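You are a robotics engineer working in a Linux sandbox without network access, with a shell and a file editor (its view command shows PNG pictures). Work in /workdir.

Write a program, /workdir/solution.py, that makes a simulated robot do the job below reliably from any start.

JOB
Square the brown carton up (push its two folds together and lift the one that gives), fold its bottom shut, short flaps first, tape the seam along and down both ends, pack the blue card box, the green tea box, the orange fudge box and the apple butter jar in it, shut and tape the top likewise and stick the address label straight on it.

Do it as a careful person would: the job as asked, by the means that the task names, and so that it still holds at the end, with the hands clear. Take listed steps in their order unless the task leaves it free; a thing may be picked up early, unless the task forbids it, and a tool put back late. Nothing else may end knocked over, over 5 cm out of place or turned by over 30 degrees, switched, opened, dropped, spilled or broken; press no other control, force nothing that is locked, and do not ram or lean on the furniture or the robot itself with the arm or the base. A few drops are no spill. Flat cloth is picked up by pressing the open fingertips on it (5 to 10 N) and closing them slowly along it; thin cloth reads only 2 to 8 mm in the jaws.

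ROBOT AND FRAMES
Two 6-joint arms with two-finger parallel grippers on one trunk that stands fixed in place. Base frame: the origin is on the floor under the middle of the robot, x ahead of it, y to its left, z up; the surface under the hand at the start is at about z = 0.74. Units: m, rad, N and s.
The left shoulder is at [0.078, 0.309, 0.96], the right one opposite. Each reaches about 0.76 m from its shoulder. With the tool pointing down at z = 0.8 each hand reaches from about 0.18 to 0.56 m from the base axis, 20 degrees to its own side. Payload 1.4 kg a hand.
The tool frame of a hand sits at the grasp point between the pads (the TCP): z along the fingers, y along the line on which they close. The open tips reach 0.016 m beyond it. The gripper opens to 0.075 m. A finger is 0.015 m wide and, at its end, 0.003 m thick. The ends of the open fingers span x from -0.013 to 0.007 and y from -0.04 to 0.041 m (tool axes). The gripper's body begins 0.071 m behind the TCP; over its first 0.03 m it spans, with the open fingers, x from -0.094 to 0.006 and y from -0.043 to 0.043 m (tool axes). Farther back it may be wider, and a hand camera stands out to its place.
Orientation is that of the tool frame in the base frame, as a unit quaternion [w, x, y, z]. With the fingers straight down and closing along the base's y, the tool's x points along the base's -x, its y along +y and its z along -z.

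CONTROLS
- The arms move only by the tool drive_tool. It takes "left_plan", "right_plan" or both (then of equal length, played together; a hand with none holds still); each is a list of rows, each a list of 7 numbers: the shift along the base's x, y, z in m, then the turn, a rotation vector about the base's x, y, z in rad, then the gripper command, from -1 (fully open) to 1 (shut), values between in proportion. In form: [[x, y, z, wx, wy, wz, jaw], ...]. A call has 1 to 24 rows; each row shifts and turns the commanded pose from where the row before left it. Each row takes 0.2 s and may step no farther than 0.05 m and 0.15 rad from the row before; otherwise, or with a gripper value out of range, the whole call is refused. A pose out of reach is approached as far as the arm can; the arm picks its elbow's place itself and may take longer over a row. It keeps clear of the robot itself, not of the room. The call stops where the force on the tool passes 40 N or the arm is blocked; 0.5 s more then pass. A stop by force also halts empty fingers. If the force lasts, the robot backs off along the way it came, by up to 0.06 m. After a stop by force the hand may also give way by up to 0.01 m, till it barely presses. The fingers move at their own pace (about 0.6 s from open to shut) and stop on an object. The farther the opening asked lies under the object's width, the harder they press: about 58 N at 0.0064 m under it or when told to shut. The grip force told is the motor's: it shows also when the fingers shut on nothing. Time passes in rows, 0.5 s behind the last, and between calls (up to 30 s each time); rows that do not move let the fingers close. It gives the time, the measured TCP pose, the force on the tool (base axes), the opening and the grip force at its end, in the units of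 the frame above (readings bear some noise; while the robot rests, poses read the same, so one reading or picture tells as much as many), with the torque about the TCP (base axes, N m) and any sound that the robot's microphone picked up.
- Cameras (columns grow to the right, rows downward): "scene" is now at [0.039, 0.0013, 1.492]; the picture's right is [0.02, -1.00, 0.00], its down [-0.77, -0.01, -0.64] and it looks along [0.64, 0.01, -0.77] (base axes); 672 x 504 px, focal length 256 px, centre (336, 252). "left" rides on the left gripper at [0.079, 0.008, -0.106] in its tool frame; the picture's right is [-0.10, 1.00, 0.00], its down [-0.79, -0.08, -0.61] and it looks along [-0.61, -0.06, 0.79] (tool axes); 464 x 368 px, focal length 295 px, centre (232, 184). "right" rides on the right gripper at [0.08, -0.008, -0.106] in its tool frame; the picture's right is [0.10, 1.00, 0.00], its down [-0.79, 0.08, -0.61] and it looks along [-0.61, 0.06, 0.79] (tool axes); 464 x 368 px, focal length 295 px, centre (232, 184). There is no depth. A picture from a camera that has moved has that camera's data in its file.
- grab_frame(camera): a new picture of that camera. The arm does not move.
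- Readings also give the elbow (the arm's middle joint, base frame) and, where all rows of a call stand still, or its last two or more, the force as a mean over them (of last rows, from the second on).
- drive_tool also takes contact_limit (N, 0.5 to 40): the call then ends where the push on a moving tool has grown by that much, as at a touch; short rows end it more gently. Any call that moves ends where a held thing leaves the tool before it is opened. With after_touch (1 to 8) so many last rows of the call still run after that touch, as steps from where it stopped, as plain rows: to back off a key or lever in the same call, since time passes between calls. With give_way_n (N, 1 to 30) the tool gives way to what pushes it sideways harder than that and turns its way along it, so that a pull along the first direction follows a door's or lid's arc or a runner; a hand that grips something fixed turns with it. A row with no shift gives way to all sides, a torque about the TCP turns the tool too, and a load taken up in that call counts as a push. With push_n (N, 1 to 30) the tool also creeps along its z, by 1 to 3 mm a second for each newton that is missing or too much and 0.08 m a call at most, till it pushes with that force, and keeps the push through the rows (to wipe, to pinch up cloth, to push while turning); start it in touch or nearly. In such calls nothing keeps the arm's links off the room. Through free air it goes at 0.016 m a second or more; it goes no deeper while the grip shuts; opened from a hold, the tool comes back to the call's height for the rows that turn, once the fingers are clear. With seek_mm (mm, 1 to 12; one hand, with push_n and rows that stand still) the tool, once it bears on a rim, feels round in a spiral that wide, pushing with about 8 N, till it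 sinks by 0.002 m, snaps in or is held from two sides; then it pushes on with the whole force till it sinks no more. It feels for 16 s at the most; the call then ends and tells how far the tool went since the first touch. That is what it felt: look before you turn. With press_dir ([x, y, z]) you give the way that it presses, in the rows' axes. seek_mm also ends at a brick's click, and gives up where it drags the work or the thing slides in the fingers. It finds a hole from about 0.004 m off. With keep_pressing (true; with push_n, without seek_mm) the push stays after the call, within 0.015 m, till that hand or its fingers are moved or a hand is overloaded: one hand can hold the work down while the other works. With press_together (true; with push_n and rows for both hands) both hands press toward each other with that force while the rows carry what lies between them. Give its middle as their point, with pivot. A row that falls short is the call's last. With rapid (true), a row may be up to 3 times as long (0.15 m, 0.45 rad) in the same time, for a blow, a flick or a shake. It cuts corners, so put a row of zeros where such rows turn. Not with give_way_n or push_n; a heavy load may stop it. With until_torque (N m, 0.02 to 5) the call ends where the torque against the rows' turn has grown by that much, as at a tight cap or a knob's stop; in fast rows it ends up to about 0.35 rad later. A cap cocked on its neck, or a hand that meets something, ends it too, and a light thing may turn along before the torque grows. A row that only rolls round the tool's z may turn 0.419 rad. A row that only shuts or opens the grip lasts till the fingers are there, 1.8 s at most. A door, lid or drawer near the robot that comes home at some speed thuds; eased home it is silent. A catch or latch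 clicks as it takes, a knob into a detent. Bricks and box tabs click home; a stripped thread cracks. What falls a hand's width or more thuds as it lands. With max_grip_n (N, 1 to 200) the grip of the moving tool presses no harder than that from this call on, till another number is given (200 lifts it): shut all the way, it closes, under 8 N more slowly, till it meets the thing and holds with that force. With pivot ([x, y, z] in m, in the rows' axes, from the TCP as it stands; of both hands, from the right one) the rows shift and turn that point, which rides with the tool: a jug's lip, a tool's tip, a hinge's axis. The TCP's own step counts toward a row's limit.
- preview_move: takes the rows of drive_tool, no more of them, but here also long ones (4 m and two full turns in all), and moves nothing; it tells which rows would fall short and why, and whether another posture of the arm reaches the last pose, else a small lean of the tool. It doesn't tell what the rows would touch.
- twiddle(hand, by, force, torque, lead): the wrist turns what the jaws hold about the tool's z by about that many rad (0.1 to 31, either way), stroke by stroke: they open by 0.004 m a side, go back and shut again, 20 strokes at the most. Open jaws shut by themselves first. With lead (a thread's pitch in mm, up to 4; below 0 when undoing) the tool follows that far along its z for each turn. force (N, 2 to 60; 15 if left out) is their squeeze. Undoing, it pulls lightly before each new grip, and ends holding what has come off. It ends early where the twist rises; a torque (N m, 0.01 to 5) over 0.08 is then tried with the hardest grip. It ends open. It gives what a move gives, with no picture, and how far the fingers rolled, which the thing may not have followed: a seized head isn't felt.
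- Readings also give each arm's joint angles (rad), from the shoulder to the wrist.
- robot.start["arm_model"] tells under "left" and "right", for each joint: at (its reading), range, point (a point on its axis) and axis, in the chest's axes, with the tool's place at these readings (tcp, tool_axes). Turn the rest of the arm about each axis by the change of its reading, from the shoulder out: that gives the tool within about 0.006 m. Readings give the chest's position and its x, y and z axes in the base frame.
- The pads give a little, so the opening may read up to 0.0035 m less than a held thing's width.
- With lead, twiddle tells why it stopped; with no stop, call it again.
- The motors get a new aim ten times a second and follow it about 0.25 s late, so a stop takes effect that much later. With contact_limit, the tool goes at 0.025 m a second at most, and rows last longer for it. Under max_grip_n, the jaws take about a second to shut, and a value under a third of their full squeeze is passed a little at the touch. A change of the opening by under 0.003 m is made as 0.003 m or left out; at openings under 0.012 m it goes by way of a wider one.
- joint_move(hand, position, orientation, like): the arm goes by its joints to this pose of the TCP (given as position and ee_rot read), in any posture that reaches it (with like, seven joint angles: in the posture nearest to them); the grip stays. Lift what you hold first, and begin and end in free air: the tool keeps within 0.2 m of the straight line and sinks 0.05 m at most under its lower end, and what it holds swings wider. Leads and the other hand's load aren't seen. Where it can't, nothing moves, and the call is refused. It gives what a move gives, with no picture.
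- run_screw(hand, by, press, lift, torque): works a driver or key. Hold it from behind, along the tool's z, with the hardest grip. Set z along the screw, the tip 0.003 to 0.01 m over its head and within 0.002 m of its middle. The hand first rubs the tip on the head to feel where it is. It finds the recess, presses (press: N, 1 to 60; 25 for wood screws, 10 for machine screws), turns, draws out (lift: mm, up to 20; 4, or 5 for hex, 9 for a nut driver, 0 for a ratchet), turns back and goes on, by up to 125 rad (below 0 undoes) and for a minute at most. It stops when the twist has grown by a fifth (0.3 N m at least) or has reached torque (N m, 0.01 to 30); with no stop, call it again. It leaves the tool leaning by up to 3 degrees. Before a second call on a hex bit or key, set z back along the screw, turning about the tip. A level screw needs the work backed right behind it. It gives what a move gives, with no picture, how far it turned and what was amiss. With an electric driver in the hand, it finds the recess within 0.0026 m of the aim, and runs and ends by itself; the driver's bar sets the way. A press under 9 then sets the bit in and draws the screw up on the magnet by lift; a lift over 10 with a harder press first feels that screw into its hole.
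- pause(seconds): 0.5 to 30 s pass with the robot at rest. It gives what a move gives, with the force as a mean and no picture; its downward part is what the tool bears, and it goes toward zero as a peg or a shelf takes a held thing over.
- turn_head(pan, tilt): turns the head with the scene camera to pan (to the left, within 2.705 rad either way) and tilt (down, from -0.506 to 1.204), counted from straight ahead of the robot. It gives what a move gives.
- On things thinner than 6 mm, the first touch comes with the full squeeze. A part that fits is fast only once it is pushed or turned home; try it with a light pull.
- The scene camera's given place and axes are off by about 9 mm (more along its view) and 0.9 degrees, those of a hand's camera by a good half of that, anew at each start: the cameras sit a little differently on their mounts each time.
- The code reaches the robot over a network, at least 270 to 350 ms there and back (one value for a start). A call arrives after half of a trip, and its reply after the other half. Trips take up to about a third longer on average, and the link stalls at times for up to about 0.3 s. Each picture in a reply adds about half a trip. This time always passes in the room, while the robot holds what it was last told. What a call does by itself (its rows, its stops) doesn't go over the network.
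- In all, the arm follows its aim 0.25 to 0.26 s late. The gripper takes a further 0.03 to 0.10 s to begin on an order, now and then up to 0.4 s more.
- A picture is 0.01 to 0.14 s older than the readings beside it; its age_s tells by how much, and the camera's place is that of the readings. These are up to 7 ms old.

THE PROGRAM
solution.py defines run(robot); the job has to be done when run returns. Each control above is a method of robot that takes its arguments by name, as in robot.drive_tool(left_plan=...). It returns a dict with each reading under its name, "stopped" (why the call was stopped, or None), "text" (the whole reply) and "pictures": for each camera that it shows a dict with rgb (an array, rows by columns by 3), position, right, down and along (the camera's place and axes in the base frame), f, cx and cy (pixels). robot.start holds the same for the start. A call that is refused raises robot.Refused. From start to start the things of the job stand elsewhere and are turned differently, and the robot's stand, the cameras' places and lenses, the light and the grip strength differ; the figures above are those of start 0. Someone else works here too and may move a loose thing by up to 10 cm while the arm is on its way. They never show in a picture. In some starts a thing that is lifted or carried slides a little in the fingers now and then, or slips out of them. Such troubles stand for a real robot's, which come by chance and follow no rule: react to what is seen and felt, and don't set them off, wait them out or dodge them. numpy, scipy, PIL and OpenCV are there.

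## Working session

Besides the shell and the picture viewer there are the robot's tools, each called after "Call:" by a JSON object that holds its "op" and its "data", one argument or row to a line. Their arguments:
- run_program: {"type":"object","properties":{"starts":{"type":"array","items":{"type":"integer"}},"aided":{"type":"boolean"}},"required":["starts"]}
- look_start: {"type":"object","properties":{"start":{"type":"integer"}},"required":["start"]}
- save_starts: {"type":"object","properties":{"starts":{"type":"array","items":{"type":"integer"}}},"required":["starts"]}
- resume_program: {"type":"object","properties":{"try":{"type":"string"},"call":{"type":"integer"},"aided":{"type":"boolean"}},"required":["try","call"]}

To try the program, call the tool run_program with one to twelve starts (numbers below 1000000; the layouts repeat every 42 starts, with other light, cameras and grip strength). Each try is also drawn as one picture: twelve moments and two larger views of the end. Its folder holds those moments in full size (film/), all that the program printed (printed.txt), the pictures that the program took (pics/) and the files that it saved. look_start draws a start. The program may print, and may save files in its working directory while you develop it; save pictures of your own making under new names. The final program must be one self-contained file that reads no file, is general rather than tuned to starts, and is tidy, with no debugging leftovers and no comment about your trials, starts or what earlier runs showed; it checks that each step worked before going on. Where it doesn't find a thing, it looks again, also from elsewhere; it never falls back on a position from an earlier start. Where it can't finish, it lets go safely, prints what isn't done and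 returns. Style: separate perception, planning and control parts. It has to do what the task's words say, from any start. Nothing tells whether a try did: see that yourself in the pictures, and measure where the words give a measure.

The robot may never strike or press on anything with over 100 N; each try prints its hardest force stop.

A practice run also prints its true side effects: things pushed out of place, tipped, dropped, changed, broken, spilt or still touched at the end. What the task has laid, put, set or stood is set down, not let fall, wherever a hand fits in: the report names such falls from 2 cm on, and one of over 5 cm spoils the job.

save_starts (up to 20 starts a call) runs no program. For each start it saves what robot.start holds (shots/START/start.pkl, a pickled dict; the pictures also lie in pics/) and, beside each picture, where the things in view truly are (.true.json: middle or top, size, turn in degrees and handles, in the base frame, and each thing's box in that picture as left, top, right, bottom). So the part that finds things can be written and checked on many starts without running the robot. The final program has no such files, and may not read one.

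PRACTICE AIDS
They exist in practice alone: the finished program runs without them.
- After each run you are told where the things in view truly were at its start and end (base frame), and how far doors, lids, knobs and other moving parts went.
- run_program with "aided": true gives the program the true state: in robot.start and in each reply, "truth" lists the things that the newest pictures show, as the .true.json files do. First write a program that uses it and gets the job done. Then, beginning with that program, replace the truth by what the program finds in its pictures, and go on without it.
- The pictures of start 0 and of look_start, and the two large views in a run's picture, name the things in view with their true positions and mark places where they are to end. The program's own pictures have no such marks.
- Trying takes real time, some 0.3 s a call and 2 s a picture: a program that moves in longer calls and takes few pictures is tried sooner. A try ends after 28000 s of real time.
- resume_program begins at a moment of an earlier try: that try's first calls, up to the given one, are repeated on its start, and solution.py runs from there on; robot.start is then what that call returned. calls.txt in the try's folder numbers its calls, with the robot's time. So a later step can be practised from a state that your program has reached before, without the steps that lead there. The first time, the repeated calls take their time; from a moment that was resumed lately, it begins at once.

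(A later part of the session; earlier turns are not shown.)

View /workdir/runs/117_start315/film.png

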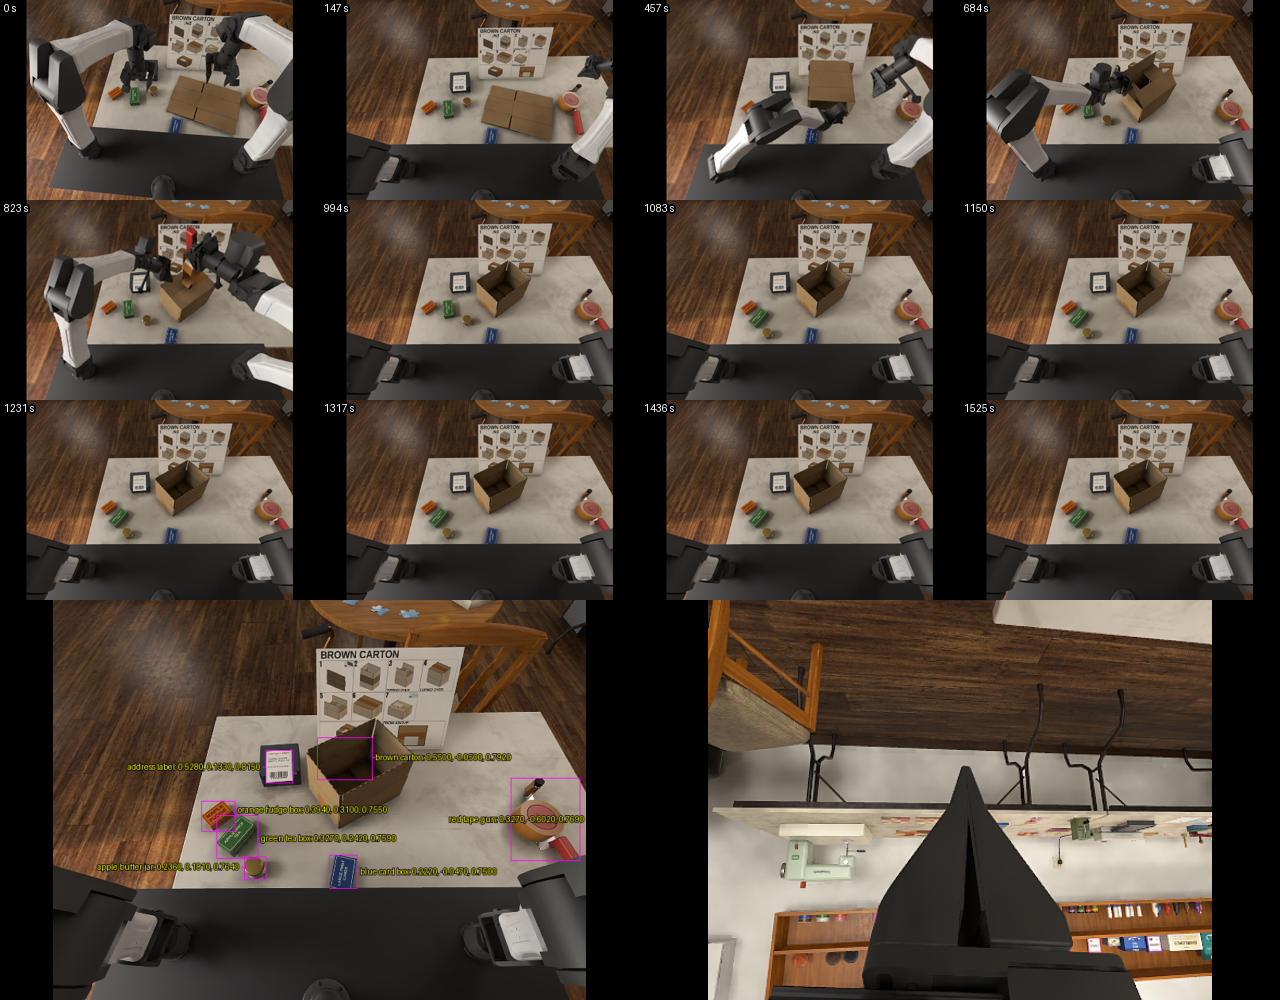

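View /workdir/runs/117_start313/film.png

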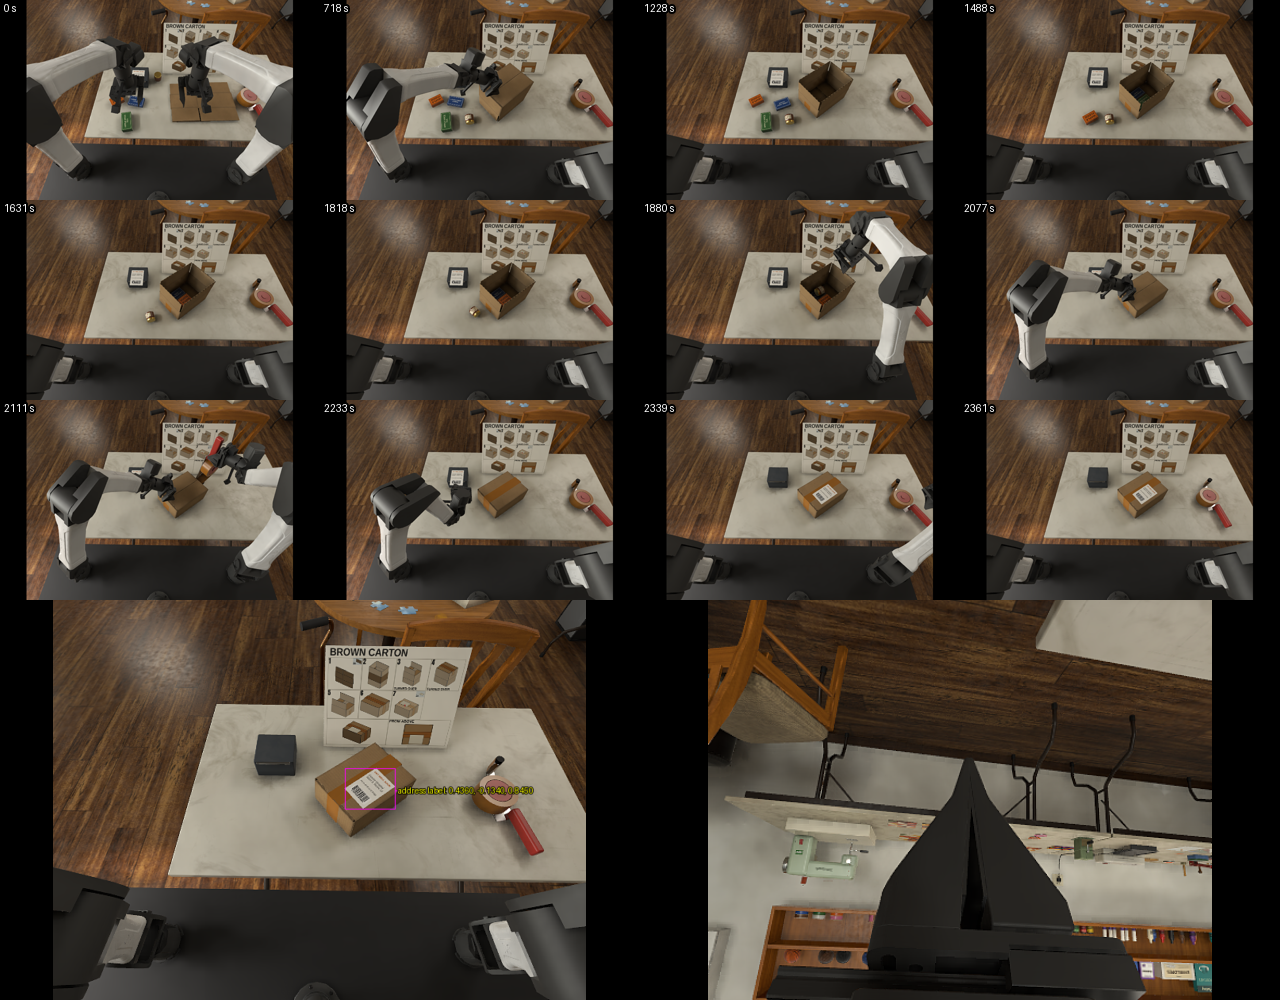

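```bash
cd /workdir && cat src/80_job.py | sed -n 1,420p
```

```text
# ======================================================================================
# The job
# ======================================================================================

class Job:
    """The steps of the job. Each looks, acts and checks, and can be begun again after a setback."""

    TRIES = 12
    SQUARE = 83                         # the least angle between the walls that will do
    GOODS_GRIP, LABEL_GRIP = 12, 20
    HALF_FOLDED = 25                    # the angle guessed for a flap that has got away from the finger
    ROOMY, MOST_PUSH = 0.64, 0.036      # how far off the leaflet should stand, and how far it may be pushed

    def __init__(self, robot):
        self.driver = Driver(robot)
        self.eye = Eye(self.driver)
        self.scene = self.first_scene = self.places = None
        self.wall_taped = False                 # the right wall, where the strip begins, can't be seen
        self.sprung = {}                        # angles to which the flaps go back if the hands let go
        self.carried = {}                       # for a hand: what it carries, and the paths to put that back

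    def steps(self):
        return {'check the arms against the camera': self.calibrate,
                'find the things': self.survey,
                'make room': self.make_room,
                'square the carton': self.square,
                'stand it bottom up': lambda: self.stand(self.places.upturned),
                'lay the tape gun ready': self.ready_gun,
                'fold the bottom shut': lambda: self.fold(self.places.upturned),
                'tape the bottom': self.tape,
                'lay it on its side': self.tumble,
                'stand it upright': lambda: self.stand(self.places.upright),
                **{f'pack the {name}': lambda name=name: self.pack(name) for name in STOWAGE},
                'fold the top shut': lambda: self.fold(self.places.upright),
                'tape the top': self.tape,
                'stick the label on': self.label,
                'put the tape gun back': self.return_gun}

    def run(self):
        names = list(self.steps())
        for name, step in self.steps().items():
            if not self.attempt(name, step):
                print('Not done: ' + '; '.join(names[names.index(name):]) + '.')
                return
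        self.park()
        print('The carton is packed, taped and labelled.')

    def attempt(self, name, step):
        """Try a step till it works. An arm that has just fallen short keeps farther from the robot."""
        shortfalls = []
        for _ in range(self.TRIES):
            for arm in ARMS:
                arm.caution = 0.005 * shortfalls.count(arm.name)
            try:
                step()
                return True
            except Setback as setback:
                print(f'Trying to {name}: {setback}.')
                shortfalls = shortfalls + [setback.side] if isinstance(setback, Shortfall) else []
                LEFT.caution = RIGHT.caution = 0
                self.recover()
        return False

    def recover(self):
        """Put down what the hands hold, let go and get clear."""
        if self.sprung:
            self.sprung, self.scene.carton = {}, replace(self.scene.carton, **self.sprung)
        for action in (self.let_go, self.back_off, self.put_down, self.park):
            for arm in ARMS:
                try:
                    action(arm)
                except Setback as setback:
                    print(f'Getting the {arm.name} hand clear: {setback}.')

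    def let_go(self, arm):
        """Stop pushing, and open jaws that pinch something which is not being carried."""
        driver = self.driver
        driver.relax(arm)
        if arm in self.carried and not self.holds(arm, self.carried[arm][0]):
            lost = self.carried.pop(arm)[0]
            driver.unload(arm)
            if isinstance(lost, Good):
                self.scene.goods[lost.name] = lost.fallen()
        if arm not in self.carried and driver.key[arm].gaps[0] == 0 and driver.gap(arm) > 0.001:
            driver.grip(arm, min(driver.gap(arm) + 0.03, OPEN))

    def back_off(self, arm):
        driver = self.driver
        if not driver.is_parked(arm):
            driver.follow(plan_retreat(driver.here(arm), self.room().beside(driver.here(other(arm)))), step=0.015)

    def room(self, *without):
        carried = [thing for thing, _, _ in self.carried.values()]
        return self.scene.room(*without, *carried) if self.scene else UNKNOWN_ROOM

    def park(self, *arms):
        for arm in arms or (RIGHT, LEFT):
            if not self.driver.is_parked(arm):
                self.go(posture(arm, Arm.PARKED))

    def go(self, *paths):
        for path in paths:
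            self.driver.travel(path, self.room())

    def look(self, *shapes, **free):
        """Find the carton with the arms out of the way."""
        self.park()
        return self.eye.carton(shapes or [self.scene.carton], **free)

    def calibrate(self):
        self.park()
        self.eye.calibrate()

    def survey(self):
        self.scene = self.eye.survey()
        self.first_scene = replace(self.scene)

    # ---- Carrying ----

    def holds(self, arm, thing):
        return abs(self.driver.gap(arm) - thing.width) < 0.008

    def straddle(self, thing, take):
        """Bring the open jaws round a thing. They are centred on a good partly by the hand's camera."""
        driver, arm, closing = self.driver, take.arm, take.turns[-1][:, 1] * (1, 1, 0)
        is_good = isinstance(thing, Good)
        self.go(take)
        off = np.clip(self.eye.confirm(thing, arm if is_good else None) @ closing, -0.012, 0.012)
        for aside in 0.5 * is_good * off + np.copysign(0.006, off) * V(0, 1, -1):
            driver.follow(take.shifted(aside * closing), step=0.012, every=4, steer=[arm], guard=0.03)
            if length(driver.error(arm)) < 0.014:
                driver.settle(arm)
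            if length(driver.error(arm)) < 0.009:
                return
            driver.relax(arm)
        raise Setback(f'a finger has landed on the {thing.name}')

    def pick_up(self, thing, take, lift, force):
        driver, arm = self.driver, take.arm
        self.straddle(thing, take)
        for _ in range(3):              # a thing that is met askew takes time to turn square
            if driver.grip(arm, 0, force) < thing.width + 0.003:
                break
        if not self.holds(arm, thing):
            if isinstance(thing, Good) and self.holds(arm, thing.rolled()):
                self.scene.goods[thing.name] = thing.rolled()
            raise Setback(f'the {thing.name} is not in the jaws as it should be')
        self.carried[arm] = thing, lift[:1] + replace(take[-1:], gaps=0, held=lift.held), take[::-1]
        driver.relax(arm)
        if isinstance(thing, Gun):
            driver.load[arm] = Gun.WEIGHT, driver.pose(arm).local(thing.frame.place(Gun.CENTRE))
        driver.follow(lift)
        if not self.holds(arm, thing):
            raise Setback(f'the {thing.name} has slipped')

    def put_down(self, arm, *paths):
        """Set down what a hand carries, at the end of the given way or else where it was taken."""
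        driver = self.driver
        if arm not in self.carried:
            return
        thing, *back = self.carried[arm]
        lower, leave = paths or back
        if length(driver.where(arm, NIL) - lower.tcp()[0]) > 0.03:
            self.go(lower)
        driver.follow(lower.shifted(0.004 * UP), step=0.012, every=4, steer=[arm], guard=0.03 * isinstance(thing, Good))
        driver.settle(arm, within=0.012)        # this presses a gun flat that has tipped in the jaws
        driver.follow(replace(lower[-1:], pushes=downward(4)), step=0.004)
        driver.unload(arm)
        driver.relax(arm)
        del self.carried[arm]
        driver.grip(arm, leave.gaps[0])
        driver.follow(leave[1:], step=0.015)

    def move(self, good, target, plan):
        take, lift, lower, leave = plan
        self.pick_up(good, take, lift, self.GOODS_GRIP)
        self.go(lower)
        self.put_down(take.arm, lower, leave)
        self.scene.goods[good.name] = target
        self.park()
        self.scene.goods[good.name] = self.eye.thing(target)

    def slide_gun(self, target):
        driver, scene = self.driver, self.scene
        self.park()
        gun = scene.gun = self.eye.thing(scene.gun)
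        if gun.is_near(target, 0.02, 6):
            return
        take, slide, leave = plan_gun_slide(gun, target, self.room(gun))
        self.straddle(gun, take)
        driver.grip(RIGHT, 0)
        if not self.holds(RIGHT, gun):
            driver.grip(RIGHT, GUN_GAP)
            raise Setback('the tape gun is not in the jaws')
        driver.follow(slide, step=0.012, every=6, steer=[RIGHT])
        driver.relax(RIGHT)
        driver.grip(RIGHT, GUN_GAP)
        driver.follow(leave[1:])
        scene.gun = target
        self.park()
        gun = scene.gun = self.eye.thing(target)
        if not gun.is_near(target, 0.03, 12):
            raise Setback('the tape gun is not at its place')

    def return_gun(self):
        self.slide_gun(plan_gun_return(self.scene.gun, self.first_scene.gun, self.room(self.scene.gun)))

    def clear(self, needed, *but):
        """Move the goods that stand where space is needed or where the hands will not get at them later."""
        scene, goods, carton = self.scene, self.scene.goods, self.places.upright
        for name in sorted(goods, key=lambda name: -goods[name].y):
            good = goods[name]
            if good not in but and (in_the_way(good, needed) or not is_feasible(plan_fetching, good, scene, carton)):
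                self.park()
                good = goods[name] = self.search(good)
                self.move(good, *plan_clearing(good, scene, needed, carton))

    def push_leaflet(self):
        """Push the leaflet back by a little, if that is worth it and can be done."""
        driver, scene = self.driver, self.scene
        self.park()
        scene.leaflet, scene.brown_print = self.eye.leaflet(scene.table)
        leaflet, room = scene.leaflet, self.room(scene.leaflet)
        distance = min(self.ROOMY, self.first_scene.leaflet.x + self.MOST_PUSH) - leaflet.x
        if distance < 0.01 or not is_feasible(plan_push, leaflet, distance, room):
            return
        meet, push = plan_push(leaflet, distance, room)
        self.go(meet)
        driver.follow(meet)
        driver.settle(meet.arm)
        driver.follow(push[:1], step=0.005, every=3, steer=[meet.arm], guard=0.03)
        driver.relax(meet.arm)
        driver.follow(push[1:])
        self.park()
        scene.leaflet, scene.brown_print = self.eye.leaflet(scene.table)

    def make_room(self):
        scene = self.scene
        if not self.places:
            self.push_leaflet()
            self.places = choose_places(scene)
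        self.clear(self.places.needed)
        self.look()
        scene.gun = self.eye.thing(scene.gun, self.eye.latest)
        try:
            target = plan_gun_clearing(scene, self.places)
        except Setback:                         # the carton may lie in the gun's way
            self.place_flat(scene.carton)
            target = plan_gun_clearing(scene, self.places)
        if target is not scene.gun:
            self.slide_gun(target)

    def ready_gun(self):
        """Bring the gun to where it can be taken up, and draw it nearer first if its handle is too far off."""
        driver, scene = self.driver, self.scene
        for _ in range(3):
            self.park()
            gun = scene.gun = self.eye.thing(scene.gun)
            with suppress(Setback):
                target = plan_gun_parking(scene, self.places.sealing, self.places.upturned)
                break
            behind, pull = plan_gun_pull(gun, self.room(gun))
            self.go(behind)
            self.eye.confirm(gun)
            driver.follow(behind, step=0.012, every=4, steer=[RIGHT], guard=0.02)
            driver.follow(pull, step=0.008)
        else:
            raise Setback('the tape gun is out of reach')
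        if target is not gun:
            self.slide_gun(target)

    # ---- Erecting ----

    def drag(self, flat, paths):
        """Slide the flat carton under the fingertips."""
        driver, arms = self.driver, [path.arm for path in paths]
        self.go(*paths)
        self.eye.confirm(flat)
        driver.follow(*[path[:2] for path in paths], step=0.015, every=3, steer=arms)
        driver.follow(*[path[2:-2] for path in paths], step=0.008, every=3, press=arms)
        driver.follow(*[path[[-3] * 3] for path in paths], every=1, press=arms)
        driver.relax(*arms)
        driver.follow(*[path[-1:] for path in paths])

    def place_flat(self, flat):
        """Bring the carton to its place for squaring, as far as can be, and tell where it has got to."""
        for _ in range(3):
            target = replace(self.places.flat, shear=flat.shear)
            if flat.is_near(target, 0.018, 5):
                if is_feasible(plan_squaring, flat, self.room(flat)):
                    break
                x, y, _ = flat.toward(target, 1.5).origin       # the soft arms swallow part of a short drag
                target = replace(target, x=x, y=y)
            try:
                plan = plan_drag(flat, target, self.room(flat))
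            except Setback:
                break
            self.drag(flat, plan.paths)
            flat = self.look(target, flat)
        return flat

    def look_opened(self):
        """Find the lying carton, however far it has opened."""
        carton = self.look(*[replace(self.scene.carton, shear=shear) for shear in (2, 45, 90)], shear=4)
        if carton.shear < 6:
            carton = self.scene.carton = replace(carton, shear=2)
        return carton

    def pin(self, flat, land, nudge, pin, leave):
        """Feel for the table, then for the ledge by which the lower flap juts out, and press on that.

        Tell by how much the ledge is off the planned one.
        """
        driver, amends = self.driver, NIL
        for _ in range(2):
            driver.follow(land[:2], step=0.01, every=3, steer=[LEFT])
            driver.follow(land[2:], step=0.003)
            table = driver.where(LEFT)[2]
            shift = amends + (table - TABLE_Z + 0.0005) * UP
            driver.follow(nudge[:1].shifted(shift), step=0.004)
            driver.follow(nudge[1:].shifted(shift), step=0.004, every=1, steer=[LEFT])
            shift = shift - driver.error(LEFT) * (1, 1, 0)
            driver.follow(pin.shifted(shift), step=0.004)
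            layers = round((driver.where(LEFT)[2] - table) / (Carton.CARD + 0.0004) + 0.15)
            if layers == 1:
                return shift
            amends = amends + (flat.frame.along(0.006, 0, 0.002) if layers < 1 else -0.002 * UP)
            driver.relax(LEFT)
            driver.follow(leave[:2].shifted(shift), step=0.01)
        raise Setback('the fingertip does not find the lower flap')

    def square(self):
        driver = self.driver
        flat = self.look_opened() if self.scene.carton.shear > 2 else self.look()
        if flat.shear > self.SQUARE:
            return
        if flat.shear < 40:
            flat = self.place_flat(flat)
        elif not is_feasible(plan_squaring, flat, self.room(flat)):
            flat = self.shift(self.places.flat)
        land, nudge, pin, leave, meet, arc, back = plan_squaring(flat, self.room(flat))
        self.go(land, meet)
        self.eye.confirm(flat)
        pinned = self.pin(flat, land, nudge, pin, leave)
        along, across = flat.frame.axes.T[:2]
        ahead = (NUDGE + pinned @ along) * along
        driver.follow(meet[:3].shifted(ahead), step=0.01, every=3, steer=[RIGHT])
        driver.follow(meet[3:].shifted(ahead), step=0.003)
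        slid = 0.002 - driver.error(RIGHT) @ across
        if slid > 0.024:
            raise Setback('the carton slides away')
        self.scene.carton = replace(flat, shear=90)
        driver.bear(arc.shifted(ahead + slid * across), guard=0.035, keep=1)
        driver.pause(15)
        driver.relax(RIGHT)
        driver.follow(back.shifted(ahead + slid * across))
        driver.relax(LEFT)
        driver.follow(leave.shifted(pinned), step=0.01)
        if self.look_opened().shear < self.SQUARE:
            raise Setback('the carton is not square')

    def stand(self, place):
        driver, tube = self.driver, self.look()
        if not is_feasible(plan_standing, tube, place, self.room(tube)):
            tube = self.shift(plan_freeing(tube, place, self.scene.table, self.room(tube)))
        target, (enter, hook, pinch, carry, land, leave) = plan_standing(tube, place, self.room(tube))
        self.go(enter)
        self.eye.confirm(tube)
        driver.follow(enter, step=0.012, every=3, steer=[LEFT], guard=0.015)
        driver.follow(hook, step=0.015)
        driver.follow(pinch)
        driver.grip(LEFT, 0)
        driver.follow(carry, step=0.015, every=6, steer=[LEFT], guard=0.04)
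        driver.follow(land, step=0.008, every=5, steer=[LEFT], guard=0.04)
        driver.relax(LEFT)
        driver.grip(LEFT, OPEN)
        driver.follow(leave, step=0.015)
        self.scene.carton = replace(target, shear=tube.shear)
        if not self.look(self.scene.carton, tube, **({} if tube.tail_shut else dict(shear=2))).standing:
            raise Setback('the carton does not stand')

    def clamp(self, plan):
        """Take the carton by its ends through a plan's moves."""
        driver = self.driver
        clamps, moves, releases = (plan.paths[i::3] for i in range(3))
        self.go(*clamps)
        self.eye.confirm(self.scene.carton)
        driver.follow(*[path[:2] for path in clamps], step=0.015)
        driver.settle(*ARMS)
        driver.follow(*[path[2:] for path in clamps], step=0.006)
        driver.follow(*moves, step=0.008)
        driver.follow(*releases, step=0.01)

    def shift(self, place):
        """Slide the opened carton to a place between the hands, and tell where it has got to."""
        carton = self.scene.carton
        self.clamp(plan_shifting(carton, place, self.room(carton)))
        self.scene.carton = carton.moved_to(place)
        return self.look(self.scene.carton, carton)

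    def tumble(self):
        carton = self.look()
        target, _ = plan_turning(carton, self.places.upright, self.scene.table, self.room(carton))
        self.clamp(plan_tumble(carton, target, self.room(carton)))
        self.scene.carton = target
        if self.look(target, carton).standing:
            raise Setback('the carton has not gone over')

    # ---- Sealing ----

    def steady(self, target):
        """Hold the open carton at its place with the right hand; tell the way to let go of it."""
        driver, carton = self.driver, self.scene.carton
        target = carton.moved_to(target)
        take, slide, turn, leave = plan_steadying(carton, target, self.room(carton))
        self.go(take)
        self.eye.confirm(carton)
        driver.follow(take, step=0.012, every=3, steer=[RIGHT], guard=0.015)
        driver.settle(RIGHT)
        if not 0.001 < driver.grip(RIGHT, 0) < 0.007:
```

```bash
cd /workdir && cat src/65_places.py; cat src/20_robot.py
```

```text
# ======================================================================================
# Planning: where each step is done
# ======================================================================================

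SHUT = dict(near=90.0, right=90.0, far=90.0, left=90.0)
LEAD_EDGE = vectors(-0.131, V(-0.112, 0.112), 0)                        # the lying carton's near corners
XS, YS = np.arange(0.345, 0.53, 0.015), np.arange(-0.25, -0.02, 0.02)   # where both hands can work on it


def stage(table):
    """A ball (x, y, z, radius) round the place where the left hand passes goods to the right."""
    return np.array([(max(0.33, table.x + 0.06), 0.075, TABLE_Z, 0.085)])


def around(thing, xs, ys, yaws, scales=(0.05, 0.05, 15)):
    """Other places for a thing, each with a cost that grows with its distance."""
    return [(np.sum((V(x - thing.x, y - thing.y, yaw - thing.yaw) / scales) ** 2),
             replace(thing, x=x, y=y, yaw=yaw)) for x in xs for y in ys for yaw in yaws]


def resting(table, points, least):
    if table.inset(points).min() < least:
        raise Setback('the place is too near the table\'s edge')


def in_the_way(thing, needed, margin=0.02):
    """Whether a thing comes near any of some balls (x, y, z, radius)."""
    return min((box.distance(needed[:, :3]) - needed[:, 3]).min() for box in thing.boxes()) < margin


def plan_sealing(carton, table, room):
    """Closing and taping the upper end of the standing carton."""
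    resting(table, carton.panels()[:4].reshape(-1, 3), -0.005)
    plan = plan_steadying(carton, carton, room)
    short = plan_short_flaps(carton, room, plan.paths[2][-1:])
    return (plan + short + plan_near_flap(carton, room, short.paths[2])
            + plan_long_flaps(replace(carton, near=SPRUNG), room, short.paths[2])
            + plan_taping(carton, GUN_GRASP, room))


def plan_standing(tube, place, room):
    """Where, at or near a place, the lying carton is best stood up, and that move."""
    options = around(place, place.x + V(0, -0.015, 0.015, -0.03), place.y + V(0, -0.015, 0.015, -0.03),
                     place.yaw + V(0, -5), (0.008, 0.008, 2))
    return cheapest(options, lambda target: plan_raising(tube, target, room), 6)


def plan_freeing(tube, place, table, room):
    """Where to slide the lying carton so that it has room to be stood up at a place."""
    def freeing(target):
        resting(table, target.frame.place(LEAD_EDGE), 0)
        return plan_standing(target, place, room)[1] + plan_shifting(tube, target, room)
    options = around(tube, tube.x + np.arange(-0.06, 0.031, 0.015), tube.y + np.arange(-0.04, 0.041, 0.02),
                     (-12, -4, 4), (0.08, 0.08, 30))
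    return cheapest(options, freeing, 15)[0]


def plan_turning(carton, upright, table, room):
    """A place to lay the half shut carton from which it can be stood upright, and both moves."""
    def turning(tube):
        resting(table, tube.frame.place(LEAD_EDGE), 0.008)
        return plan_tumble(carton, tube, room) + plan_raising(tube, upright, room)
    lying = Carton(0.46, -0.13, 10, shear=90, tail_shut=True)
    return cheapest(around(lying, XS, YS, (-10, 0, 10, 20), (0.08, 0.08, 30)), turning, 15)


@dataclass
class Places:
    """The carton as it is to lie or stand for each stage, and the space needed till it first stands, and later."""
    flat: Carton
    upturned: Carton
    upright: Carton
    opening: np.ndarray
    sealing: np.ndarray

    @property
    def needed(self):
        return np.vstack([self.opening, self.sealing])


def choose_places(scene):
    """Places for all stages, as if the goods and the gun were out of the way."""
    table, start = scene.table, scene.carton
    loose = [start, scene.gun, *scene.goods.values()]
    room = scene.room(*loose)

    def squaring(flat):
        resting(table, flat.frame.at(V(-0.146, -0.111), V(0, -0.29), 0), 0.012)
        plan = sweep(room, flat.points()) + plan_squaring(flat, room)
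        plan += plan_raising(replace(flat, x=flat.x + NUDGE + 0.004, shear=90), upturned, room)
        return plan if flat is start else plan + plan_drag(start, flat, room)

    def sealing(carton, spins, later):
        """Sealing at a place to which the carton can be raised, and at which it may spin a little as it is folded."""
        lying = replace(carton, x=0.45, y=min(-0.21, carton.y - 0.07), yaw=0, standing=False)
        plan_raising(lying, carton, scene.room(scene.leaflet, *loose))
        plan = plan_sealing(carton, table, room)
        risks = sum(not is_feasible(plan_sealing, replace(carton, yaw=carton.yaw + spin), table, room)
                    for spin in spins)
        return plan + Plan(cost=later.cost + 12 * risks)

    def at_bottom(carton):
        tube = Carton(0.48, min(-0.12, carton.y), 5)
        return sealing(carton, (-5, 8), plan_tumble(replace(carton, **SHUT), tube, Room([], [])))

    def at_top(carton):
        return sealing(carton, (-8, 5), plan_stowing(GOODS[1], carton, room)
                       + plan_labelling(scene.feeder, replace(carton, **SHUT), scene.room(scene.feeder, *loose)))

    work, yaws = Carton(0.43, -0.12, 38, standing=True, shear=90), range(29, 42, 3)
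    upturned, bottom = cheapest(around(work, XS, YS, yaws, (0.05, 0.05, 10)), at_bottom, 30)
    upright, top = cheapest(around(replace(work, x=0.45, tail_shut=True), XS, YS, yaws, (0.06, 0.06, 10)), at_top, 30)
    turn = plan_turning(replace(upturned, **SHUT), upright, table, room)[1]
    options = around(replace(start, x=0.45, y=-0.14, yaw=0), np.arange(0.395, 0.53, 0.01),
                     np.arange(-0.29, -0.02, 0.02), range(-20, 16, 5), (0.1, 0.1, 25))
    options = [(cost + (max(flat.y - table.y - 0.14, 0) / 0.04) ** 2, flat) for cost, flat in [(-1.5, start)] + options]
    flat, square = cheapest(options, squaring, 30)
    needed = [balls[balls[:, 2] - balls[:, 3] < TABLE_Z + 0.09]
              for balls in (square.swept(), (bottom + turn + top).swept())]
    return Places(flat, upturned, upright, *needed)


def plan_gun_parking(scene, needed, carton=None):
    """The nearest place where the gun is out of the way, and from which it can be taken up to tape a given carton."""
    gun, room = scene.gun, scene.room(scene.gun)

    def parking(target):
        resting(scene.table, target.frame.place(np.array([NIL, Gun.ROLL, Gun.CENTRE])), 0.04)
        if in_the_way(target, needed):
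            raise Setback('there is no place for the tape gun')
        lifting = plan_gun_lift(target, scene.room(gun, scene.carton).holding(*carton.boxes())).cost if carton else 0
        return Plan(cost=lifting) + (Plan() if target is gun else plan_gun_slide(gun, target, room))
    options = around(gun, np.arange(0.4, 0.7, 0.025), np.arange(-0.71, -0.4, 0.025), range(0, 71, 10), (0.15, 0.15, 60))
    return cheapest([(-2, gun)] + options, parking)[0]


def plan_gun_clearing(scene, places):
    """A place for the gun that leaves the carton room to open and, if it can be, needs no second move."""
    if not in_the_way(scene.gun, places.opening):
        return scene.gun
    with suppress(Setback):
        return plan_gun_parking(scene, places.needed, places.upturned)
    return plan_gun_parking(scene, places.opening)


def plan_gun_return(gun, home, room):
    """The place nearest to where the gun first lay to which it can be slid back."""
    steps = np.arange(-0.1, 0.101, 0.0125)
    options = [(cost + ((yaw - home.yaw) / 24) ** 2, place.recentred(home.yaw))
               for yaw in home.yaw + np.arange(-24, 25, 8)
               for cost, place in around(replace(home, yaw=yaw), home.x + steps, home.y + steps, [yaw])]
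    return cheapest(options, lambda target: plan_gun_slide(gun, target, room), 1)[0]


def plan_fetching(good, scene, carton):
    """The move of a good to the stage when the carton stands open for it. The other goods can make way."""
    room = scene.room(scene.carton, scene.gun, *scene.goods.values()).holding(*carton.boxes())
    options = around(good, *stage(scene.table).T[:2], good.yaw + good.turns(30), (np.inf, np.inf, 120))
    return cheapest(options, lambda target: by_either_hand(lambda arm: plan_move(arm, good, target, room)), 1)[1]


def plan_clearing(good, scene, needed, carton):
    """The nearest place for a good that is out of the way and from which it can be fetched, and the move there."""
    room = scene.room(good)

    def clearing(target, margin):
        resting(scene.table, target.points(), margin / 3)
        if room.space(target.points()).min() < margin + 0.005 or in_the_way(target, needed, margin):
            raise Setback(f'there is no place for the {good.name}')
        return (by_either_hand(lambda arm: plan_move(arm, good, target, room))
                + Plan(cost=plan_fetching(target, scene, carton).cost / 2))
    options = around(good, np.arange(0.23, 0.68, 0.02), np.arange(-0.02, 0.46, 0.02), good.yaw + good.turns(45),
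                     (0.2, 0.2, 120))
    with suppress(Setback):
        return cheapest(options, lambda target: clearing(target, 0.03), 6)
    return cheapest(options, lambda target: clearing(target, 0.015), 12)


def plan_passing(good, scene):
    """A place from which the right hand can pack a good, and the move there."""
    room = scene.room(good)

    def passing(target):
        resting(scene.table, target.points(), 0)
        if room.space(target.points()).min() < 0.025:
            raise Setback(f'there is no place for the {good.name}')
        onward = Plan(cost=plan_packing(target, scene.carton, scene.room(good, scene.carton)).cost)
        return by_either_hand(lambda arm: plan_move(arm, good, target, room)) + onward
    yaws = good.yaw + good.turns(30)
    return cheapest(around(replace(good, x=0.32, y=0.09), np.arange(0.24, 0.44, 0.018), np.arange(-0.02, 0.2, 0.02),
                           yaws, (0.08, 0.06, 150)), passing, 12)


# ======================================================================================
# Robot model
# ======================================================================================

DOWN = np.diag([-1.0, 1.0, -1.0])       # fingers down, closing along y, camera toward the robot
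TIP = V(0, 0, 0.016)                    # fingertips in the tool frame
OPEN = 0.075
PLATFORM = BASE.box((-0.3, -0.45, 0.6), (0.16, 0.45, 0.893))
TRUNK = BASE.box((-0.1, -0.06, 0.8), (0.055, 0.06, 1.6))

# Balls round one half of a hand: x, y, z, radius and the share of the opening added to y.
HALF_HAND = np.array(
    [(0, .001, .013, .004, .5), (-.002, .003, -.003, .007, .5), (-.004, .005, -.022, .01, .5),
     (-.005, .009, -.042, .012, .5), (-.028, .008, -.048, .012, .5), (-.006, .011, -.06, .013, .5),
     (-.035, .011, -.062, .012, .5), (-.062, .011, -.066, .01, .5)]
    + [ball for x in (-.009, -.044, -.079)
       for ball in ((x, .03, -.086, .017, 0), (x, .016, -.08, .012, .5))])
HAND = np.vstack([np.stack([HALF_HAND, HALF_HAND * (1, -1, 1, 1, -1)], 1).reshape(-1, 5),
                  [(-.044, 0, -.115, .032, 0), (-.044, 0, -.15, .032, 0), (.08, 0, -.11, .018, 0),
                   (.045, 0, -.115, .009, 0), (.015, 0, -.115, .009, 0)]])
# The ends of the shut fingers: back and front edge, half the thickness and z of some sections.
SECTIONS = [np.array([(x, y, z) for x in (back, front) for y in (-half, half)])
            for back, front, half, z in ((-.005, .005, .002, .016), (-.011, .006, .004, .006),
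                                         (-.028, .006, .011, -.019), (-.058, .006, .02, -.045))]
SHUT_FINGERS = [np.vstack(pair) for pair in zip(SECTIONS, SECTIONS[1:])]
FINGER_BALLS = 8                        # the first balls of HAND cover the ends of the fingers
CAMERA_BALL = len(HAND) - 3


class Arm:
    """Kinematics and bulk of one arm; every method also takes stacks of poses.

    Joints are told as the motors read them. The links stand otherwise, by their sag and by errors
    (of each joint's zero, then of the arm's place) that are found by calibration.
    """

    LOW = V(-2.583, -1.536, 0.035, -1.536, 0.035, -2.059)
    HIGH = V(3.019, 2.059, 3.054, 1.536, 3.107, 2.059)
    STIFFNESS = V(80, 80, 80, 10, 10, 10)
    FLEX = V(0, 0.0008, 0.0009, 0.007, 0.017, 0)
    UPPER, FORE, CRANK, LINK = 0.264, np.hypot(0.245, 0.06), np.arctan2(0.06, 0.245), 0.074
    WRIST_TO_TCP = V(0.0439, 0, 0.1663)
    RADII = V(0.032, 0.035, 0.04, 0.075, 0.05, 0.033, 0.036, 0.03, *[0.04] * 6)
    SHOULDER = 0.07                     # radius of the arm's root, which its own hand must not meet
    PARKED = V(-1.5, -0.4, 1.95, 0.9, np.pi / 2, 0)

    def __init__(self, name, side):
        self.name, self.side = name, side
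        self.root = V(0.06, 0.3 * side, 0.96)
        self.errors = np.zeros(9)
        self.caution = 0.0                  # more distance to keep from the robot itself

    def sag(self, joints):
        _, lift, bend, nod, sway, _ = np.moveaxis(joints, -1, 0)
        pitch = lift + bend + nod - np.pi / 2
        at_nod = np.cos(pitch) * (1.09 + 0.62 * np.sin(sway))
        at_bend = at_nod + 4.9 * np.sin(lift + bend - self.CRANK)
        return self.FLEX * np.stack([0 * lift, at_bend + 8.4 * np.sin(lift), at_bend, at_nod,
                                     0.62 * np.cos(sway) * np.sin(pitch), 0 * lift], -1)

    def chain(self, joints, errors=None):
        """TCP, tool axes, and a point on and the direction of each joint's axis."""
        errors = self.errors if errors is None else errors
        tcp, turn, points, axes = self.ideal(joints + errors[:6] + self.sag(joints))
        return tcp + errors[6:], turn, points + errors[6:], axes

    def ideal(self, joints):
        """The chain as the robot reckons it."""
        swing, lift, bend, nod, sway, roll = np.moveaxis(joints, -1, 0)[..., None]
        out = turned(Rz(np.degrees(-self.side * swing[..., 0])), V(1, 0, 0))
        across = np.cross(UP, out)
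        shoulder = self.root + 0.02 * out
        elbow = shoulder + self.UPPER * (np.sin(lift) * out + np.cos(lift) * UP)
        fore = lift + bend - self.CRANK
        knuckle = elbow + self.FORE * (np.sin(fore) * out + np.cos(fore) * UP)
        pitch = lift + bend + nod - np.pi / 2
        link, top = np.cos(pitch) * out - np.sin(pitch) * UP, np.sin(pitch) * out + np.cos(pitch) * UP
        wrist = knuckle + self.LINK * link
        z = np.sin(sway) * link - self.side * np.cos(sway) * across
        x = -np.cos(roll) * top - self.side * np.sin(roll) * np.cross(top, z)
        turn = np.stack([x, np.cross(z, x), z], -1)
        points = np.stack([self.root + 0 * out, shoulder, elbow, knuckle, wrist, wrist], -2)
        axes = np.stack([-self.side * UP + 0 * out, across, across, across,
                         self.side * top, -self.side * z], -2)
        return wrist + turn @ self.WRIST_TO_TCP, turn, points, axes

    def solve(self, tcp, turn):
        """Joint angles for a pose, and their margin from the limits (below 0: out of reach)."""
        wrist = tcp - turn @ self.WRIST_TO_TCP - self.root - self.errors[6:]
        swing = np.arctan2(wrist[..., 1], wrist[..., 0])
        out = vectors(np.cos(swing), np.sin(swing), 0)
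        x, z = turn[..., 0], turn[..., 2]
        sway = np.arcsin(np.clip((z * np.cross(UP, out)).sum(-1), -1, 1))
        pitch = np.arctan2(-z[..., 2], (z * out).sum(-1))
        far = length(wrist[..., :2]) - 0.02 - self.LINK * np.cos(pitch)
        high = wrist[..., 2] + self.LINK * np.sin(pitch)
        span = np.hypot(far, high)
        cosine = (span ** 2 - self.UPPER ** 2 - self.FORE ** 2) / (2 * self.UPPER * self.FORE)
        bend = np.arccos(np.clip(cosine, -1, 1))
        lift = np.arctan2(far, high) - np.arctan2(self.FORE * np.sin(bend),
                                                  self.UPPER + self.FORE * np.cos(bend))
        top = out * np.sin(pitch)[..., None] + UP * np.cos(pitch)[..., None]
        roll = np.arctan2((x * np.cross(top, z)).sum(-1), -(x * top).sum(-1))
        joints = np.stack([-self.side * swing, lift, bend + self.CRANK,
                           pitch - lift - bend - self.CRANK + np.pi / 2,
                           np.pi / 2 + self.side * sway, -self.side * roll], -1)
        joints = joints - self.errors[:6] - self.sag(joints)
        margin = np.minimum(joints - self.LOW, self.HIGH - joints).min(-1)
        margin = np.minimum(margin, (self.UPPER + self.FORE - 0.004 - span) * 10)
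        return joints, np.minimum(margin, (length(wrist[..., :2]) - 0.08) * 5)

    def jacobian(self, joints, spot):
        """Shift of a spot on the tool for each joint (6 by 3)."""
        tcp, turn, points, axes = self.chain(joints)
        return np.cross(axes, (tcp + turn @ spot)[..., None, :] - points)

    def balls(self, joints, gap=0.0, held=None, ideal=False):
        """Centres and radii of balls round the hand, what it holds and the arm, in this order."""
        tcp, turn, points, axes = self.ideal(joints) if ideal else self.chain(joints)
        carried = HAND[:, :4] + np.outer(HAND[:, 4], V(0, gap, 0, 0))
        if held is not None:
            carried = np.vstack([carried, np.c_[held, np.full(len(held), 0.004)]])
        _, shoulder, elbow, knuckle, wrist, _ = np.moveaxis(points, -2, 0)
        bow = np.cross(knuckle - elbow, axes[..., 2, :]) * 0.055 / self.FORE
        top = self.side * axes[..., 4, :]
        links = [wrist, (wrist + knuckle) / 2, knuckle, elbow, elbow + bow,
                 wrist + 0.04 * top, wrist + 0.07 * top, 0.75 * wrist + 0.25 * knuckle + 0.06 * top]
        links += [elbow + (knuckle - elbow) * t + bow * (1 - t) for t in (0.15, 0.35, 0.55, 0.75)]
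        links += [shoulder + (elbow - shoulder) * t for t in (0.5, 0.75)]
        centres = tcp[..., None, :] + carried[:, :3] @ np.swapaxes(turn, -1, -2)
        return (np.concatenate([centres, np.stack(links, -2)], -2),
                np.r_[carried[:, 3], self.RADII])

    def leeway(self, aims, gap=0.0, held=None):
        """How far a command stays from those that the robot, by its own reckoning, holds to meet its body."""
        centres, radii = self.balls(aims, gap, held, ideal=True)
        radii[CAMERA_BALL] += 0.012
        body = np.minimum(PLATFORM.distance(centres), TRUNK.distance(centres)) - radii
        shoulder = (length(centres - self.root) - self.SHOULDER - radii)[..., :len(HAND)]
        return np.minimum(body.min(-1), shoulder.min(-1)) - self.caution


LEFT, RIGHT = ARMS = Arm('left', 1), Arm('right', -1)


def other(arm):
    return RIGHT if arm is LEFT else LEFT
```

```bash
cd /workdir && sed -n 420,717p src/80_job.py
```

```text
        if not 0.001 < driver.grip(RIGHT, 0) < 0.007:
            raise Setback('the flap is not in the jaws')
        driver.follow(slide, step=0.01, every=6, steer=[RIGHT])
        driver.follow(turn, step=0.012, every=4, steer=[RIGHT])
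        self.sprung['right'] = 20
        self.eye.carton([steadied(target)])
        return leave

    def folded(self, **sprung):
        self.sprung.update(sprung)
        self.scene.carton = replace(self.scene.carton, **dict.fromkeys(sprung, 90))

    def bend(self, name, path):
        """Push a flap over; if that fails, it is left part way."""
        self.sprung[name] = self.HALF_FOLDED
        self.driver.bear(path)

    def fold_short_flaps(self, place):
        """The left hand is left holding its flap down; the right one stays down by itself."""
        driver, scene = self.driver, self.scene
        let_go = self.steady(place) if scene.carton.left < 45 else None
        left_in, left_fold, left_hold, right_in, right_fold, overbend, right_out = plan_short_flaps(
            scene.carton, self.room(scene.carton), driver.here(RIGHT))
        self.go(left_in)
        driver.follow(left_in, step=0.015)
        driver.settle(LEFT, within=0.002)
        self.bend('left', left_fold)
        self.folded(left=66)
        driver.follow(left_hold, step=0.004, guard=0.03)
        if let_go:
            driver.relax(RIGHT)
            driver.follow(let_go, step=0.008)
        if scene.carton.right < 90:
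            self.go(right_in)
            driver.follow(right_in, step=0.015)
            self.bend('right', right_fold)
            driver.follow(overbend, step=0.014, every=1, steer=[RIGHT], guard=0.035)
            driver.settle(RIGHT, within=0.004, tries=3)
            driver.pause(8)
            self.folded(right=90)
            driver.relax(RIGHT)
            driver.follow(right_out)
            self.park(RIGHT)
        self.eye.carton([scene.carton])

    def fold_near_flap(self, way_in, fold):
        self.go(way_in)
        self.eye.confirm(self.scene.carton)
        self.driver.follow(way_in, step=0.015)
        self.bend('near', fold)
        self.folded(left=90, near=SPRUNG)

    def crease_near_flap(self):
        driver, carton = self.driver, self.scene.carton
        way_in, fold, _, way_out = plan_near_flap(carton, self.room(carton), driver.here(LEFT))
        self.fold_near_flap(way_in, fold)
        driver.relax(RIGHT)
        driver.follow(way_out)
        self.scene.carton = replace(self.scene.carton, near=SPRUNG)
        self.park(RIGHT)
        self.eye.carton([self.scene.carton])

    def fold_long_flaps(self):
        """The left hand is left holding both down."""
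        driver, carton = self.driver, self.scene.carton
        near_in, near_fold, near_hold, near_out, far_in, far_fold, hold = plan_long_flaps(
            carton, self.room(carton), driver.here(LEFT))
        if driver.is_parked(LEFT):
            self.go(far_in)
        self.fold_near_flap(near_in, near_fold)
        driver.follow(near_hold, step=0.004, every=2, press=[RIGHT])
        driver.relax(LEFT)
        driver.follow(far_in, step=0.012, every=3, steer=[LEFT])
        self.bend('far', far_fold)
        self.folded(far=SPRUNG)
        driver.follow(hold, step=0.004, every=2, press=[LEFT], guard=0.025)
        driver.relax(RIGHT)
        driver.follow(near_out)

    def realign(self):
        """Bring a half shut carton back to its place if it cannot be sealed where it has got to."""
        carton, room = self.scene.carton, self.room(self.scene.carton)
        place = self.places.upright if carton.tail_shut else self.places.upturned
        if (carton.near >= 45 and is_feasible(plan_shifting, carton, place, room)
                and not is_feasible(plan_sealing, place.moved_to(carton), self.scene.table, room)):
            self.shift(place)

    def fold(self, place):
        carton, self.wall_taped = self.scene.carton, False
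        carton = self.look(*[replace(carton, **{name: angle}) for name in SHUT for angle in (0, self.HALF_FOLDED, 50)
                             if getattr(carton, name) == self.HALF_FOLDED])
        self.realign()
        if carton.near < 45:
            self.fold_short_flaps(place)
            self.crease_near_flap()
        self.fold_long_flaps()
        self.check_shut()

    def check_shut(self):
        self.park(RIGHT)
        if not is_shut(self.eye.view(), self.scene.carton):
            self.sprung['far'] = self.HALF_FOLDED
            raise Setback('the far flap is not down')

    def hold_flaps(self, carton):
        """Press the folded flaps down again."""
        driver = self.driver
        hold, = plan_holding(carton, self.room(carton))
        self.go(hold)
        self.eye.confirm(carton)
        driver.follow(hold[:2], step=0.012)
        driver.settle(LEFT)
        driver.follow(hold[2:], step=0.005)
        self.folded(near=SPRUNG, far=SPRUNG)
        driver.follow(hold[[-1] * 2], every=1, press=[LEFT])
        self.check_shut()

    def is_sealed(self):
        scene = self.scene
        shut = replace(self.look(scene.carton, replace(scene.carton, **SHUT)), **SHUT)
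        if self.wall_taped and is_taped(self.eye.latest, shut):
            scene.carton = shut
        return scene.carton is shut

    def tape(self):
        driver, scene = self.driver, self.scene
        if not self.sprung:
            self.ready_gun()
            if scene.carton.far < 45:
                self.fold(scene.carton)
            elif self.is_sealed():
                return
            else:
                self.realign()
                self.hold_flaps(scene.carton)
        view = self.eye.view()
        carton, gun = self.eye.carton([scene.carton], view), self.eye.thing(scene.gun, view)
        scene.gun = gun
        take, lift = plan_gun_lift(gun, self.room(gun))
        room = self.room(gun, carton)
        showing = plan_taping(carton, GUN_GRASP, room).paths[0]
        self.pick_up(gun, take, lift, 200)
        self.go(showing)
        self.roll_tape(plan_taping(carton, self.eye.gun_grasp(view), room))
        self.put_down(RIGHT)
        if not self.is_sealed():
            raise Setback('the tape has not stuck all the way')

    def roll(self, path, **options):
        steering = {'press' if path.pushes.any() else 'steer': [RIGHT]}
        self.driver.follow(path, step=0.007, every=2, **steering, **options)

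    def roll_wall(self, path, **options):
        """Lest the carton slide, the left hand bears down harder and takes up half of the push."""
        driver, hold = self.driver, self.driver.key[LEFT]
        driver.follow(replace(hold, pushes=downward(24) - path.pushes[0] / 2))
        driver.heard.clear()
        self.roll(path, **options)
        driver.relax(RIGHT)
        driver.follow(hold)

    def begin_strip(self, start, touch, wall):
        """Roll up the right wall till the tape is heard to stick; it rips off the roll as it does.

        Tell how far off its path the roller has met the wall, and how far the carton has slid since.
        """
        driver, inward, rips = self.driver, self.scene.carton.frame.axes[:, 1], 0
        for harder, enough in ((1, 2), (1.25, 2), (1.5, 1)):
            driver.follow(start, step=0.012, every=3, steer=[RIGHT])
            driver.follow(touch, every=1, press=[RIGHT])
            felt = driver.felt(RIGHT)
            self.roll_wall(replace(wall, pushes=harder * wall.pushes).shifted(felt))
            slid = max(0, (driver.where(RIGHT, wall.spot) - wall.points[-1] - felt) @ inward - 0.005) * inward
            rips += driver.heard['rip'] - driver.heard['snap']
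            if rips >= enough or length(slid) > 0.01:
                break
        self.wall_taped |= rips > 0
        return felt, slid

    def roll_tape(self, plan):
        """Lay one strip. The roller feels for the first wall and the top, since the gun is long and the wrist soft."""
        driver = self.driver
        approach, touch, wall, corner, first, second, over, down, leave, press = plan
        driver.follow(approach, step=0.012, every=3, steer=[RIGHT])
        self.eye.confirm(self.scene.carton)
        felt, slid = self.begin_strip(approach[-1:], touch, wall)
        felt, press = felt + slid, press.shifted(slid)
        self.scene.carton = replace(self.scene.carton, x=self.scene.carton.x + slid[0], y=self.scene.carton.y + slid[1])
        self.roll(corner.shifted(felt))
        self.roll(first.shifted(felt), guard=0.035)
        self.sprung = {}
        driver.relax(LEFT)
        self.back_off(LEFT)
        self.go(press)
        driver.follow(press, step=0.008)
        self.roll(second.shifted(felt), guard=0.035)
        felt = felt + driver.felt(RIGHT)
        self.roll(over.shifted(felt))
        self.roll_wall(down.shifted(felt), until='snap')
        driver.follow(leave.shifted(slid), step=0.015)
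        driver.relax(LEFT)
        driver.follow(press[:1])

    # ---- Packing and labelling ----

    def peek(self, thing):
        """A view from close above a thing's place, by the right hand's camera."""
        self.go(*plan_peek(thing.frame.origin, self.room()))
        view = self.eye.hand_view(RIGHT)
        self.park(RIGHT)
        return view

    def search(self, good):
        """Where a good is on the table; it may be hard to see, or have rolled over."""
        for shape, look in itertools.product((good, good.rolled()), (self.eye.view, lambda: self.peek(good))):
            with suppress(Setback):
                return self.eye.thing(shape, look())
        raise Setback(f'the {good.name} is not to be seen')

    def locate(self, good):
        """Where a good is on the table, or None if it is in the carton."""
        try:
            return self.search(good)
        except Setback:
            if not is_packed(self.peek(self.scene.carton), good, self.scene.carton):
                raise

    def fetch(self, good):
        """Bring a good to where the right hand can take it, and tell where it has got to."""
        try:
            passing = plan_passing(good, self.scene)
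        except Setback:
            self.clear(stage(self.scene.table), good)
            passing = plan_passing(good, self.scene)
        self.move(good, *passing)
        return self.scene.goods[good.name]

    def pack(self, name):
        scene, carton = self.scene, self.look()
        good = scene.goods[name] = self.locate(scene.goods[name])
        if good:
            try:
                plan = plan_packing(good, carton, self.room(good, carton))
            except Setback:
                good = self.fetch(good)
                plan = plan_packing(good, carton, self.room(good, carton))
            take, lift, way_in, way_out = plan
            self.pick_up(good, take, lift, self.GOODS_GRIP)
            self.go(way_in)
            self.eye.confirm(carton)
            self.put_down(RIGHT, way_in, way_out)
            if not (isinstance(good, FallenJar) or is_packed(self.eye.hand_view(RIGHT), good, carton)):
                raise Setback(f'the {name} is not in the carton')
        del scene.goods[name]

    def lay_label(self, carton):
        driver, scene = self.driver, self.scene
        feeder = scene.feeder = self.eye.thing(scene.feeder)
        loaded = top_light(self.eye.latest, feeder)
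        if loaded < 0.6:
            raise Setback('the label is not to be seen')
        take, draw, lay, leave, dab = plan_labelling(feeder, carton, self.room(feeder, carton))
        self.go(take)
        self.eye.confirm(feeder)
        self.eye.confirm(carton)
        driver.follow(take[:2])
        driver.settle(LEFT)
        driver.follow(take[2:], step=0.008, every=2, steer=[LEFT], guard=0.015)
        driver.grip(LEFT, 0, self.LABEL_GRIP)
        driver.follow(draw, step=0.01)
        self.go(lay)
        if top_light(self.eye.view(), feeder) > 0.85 * loaded:
            raise Setback('the label has stayed on the feeder')
        driver.follow(lay, step=0.008, every=2, steer=[LEFT])
        self.go(dab)
        driver.follow(dab[:4], step=0.008)
        driver.grip(LEFT, leave.gaps[0])
        driver.follow(leave, step=0.01)
        driver.follow(dab[4:], step=0.01)

    def label(self):
        carton = self.look()
        if not find_label(self.eye.latest, carton):
            self.lay_label(carton)
            carton = self.look()
        label = find_label(self.eye.latest, carton)
        if not label:
            raise Setback('the label is not on the carton')
        dabs, = plan_smoothing(label, carton, self.room(carton))
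        self.go(dabs)
        self.eye.confirm(carton)
        self.driver.follow(dabs, step=0.012)
        if abs(label.yaw - carton.yaw) > 8:
            print('The label is not quite straight.')


def run(robot):
    Job(robot).run()
```

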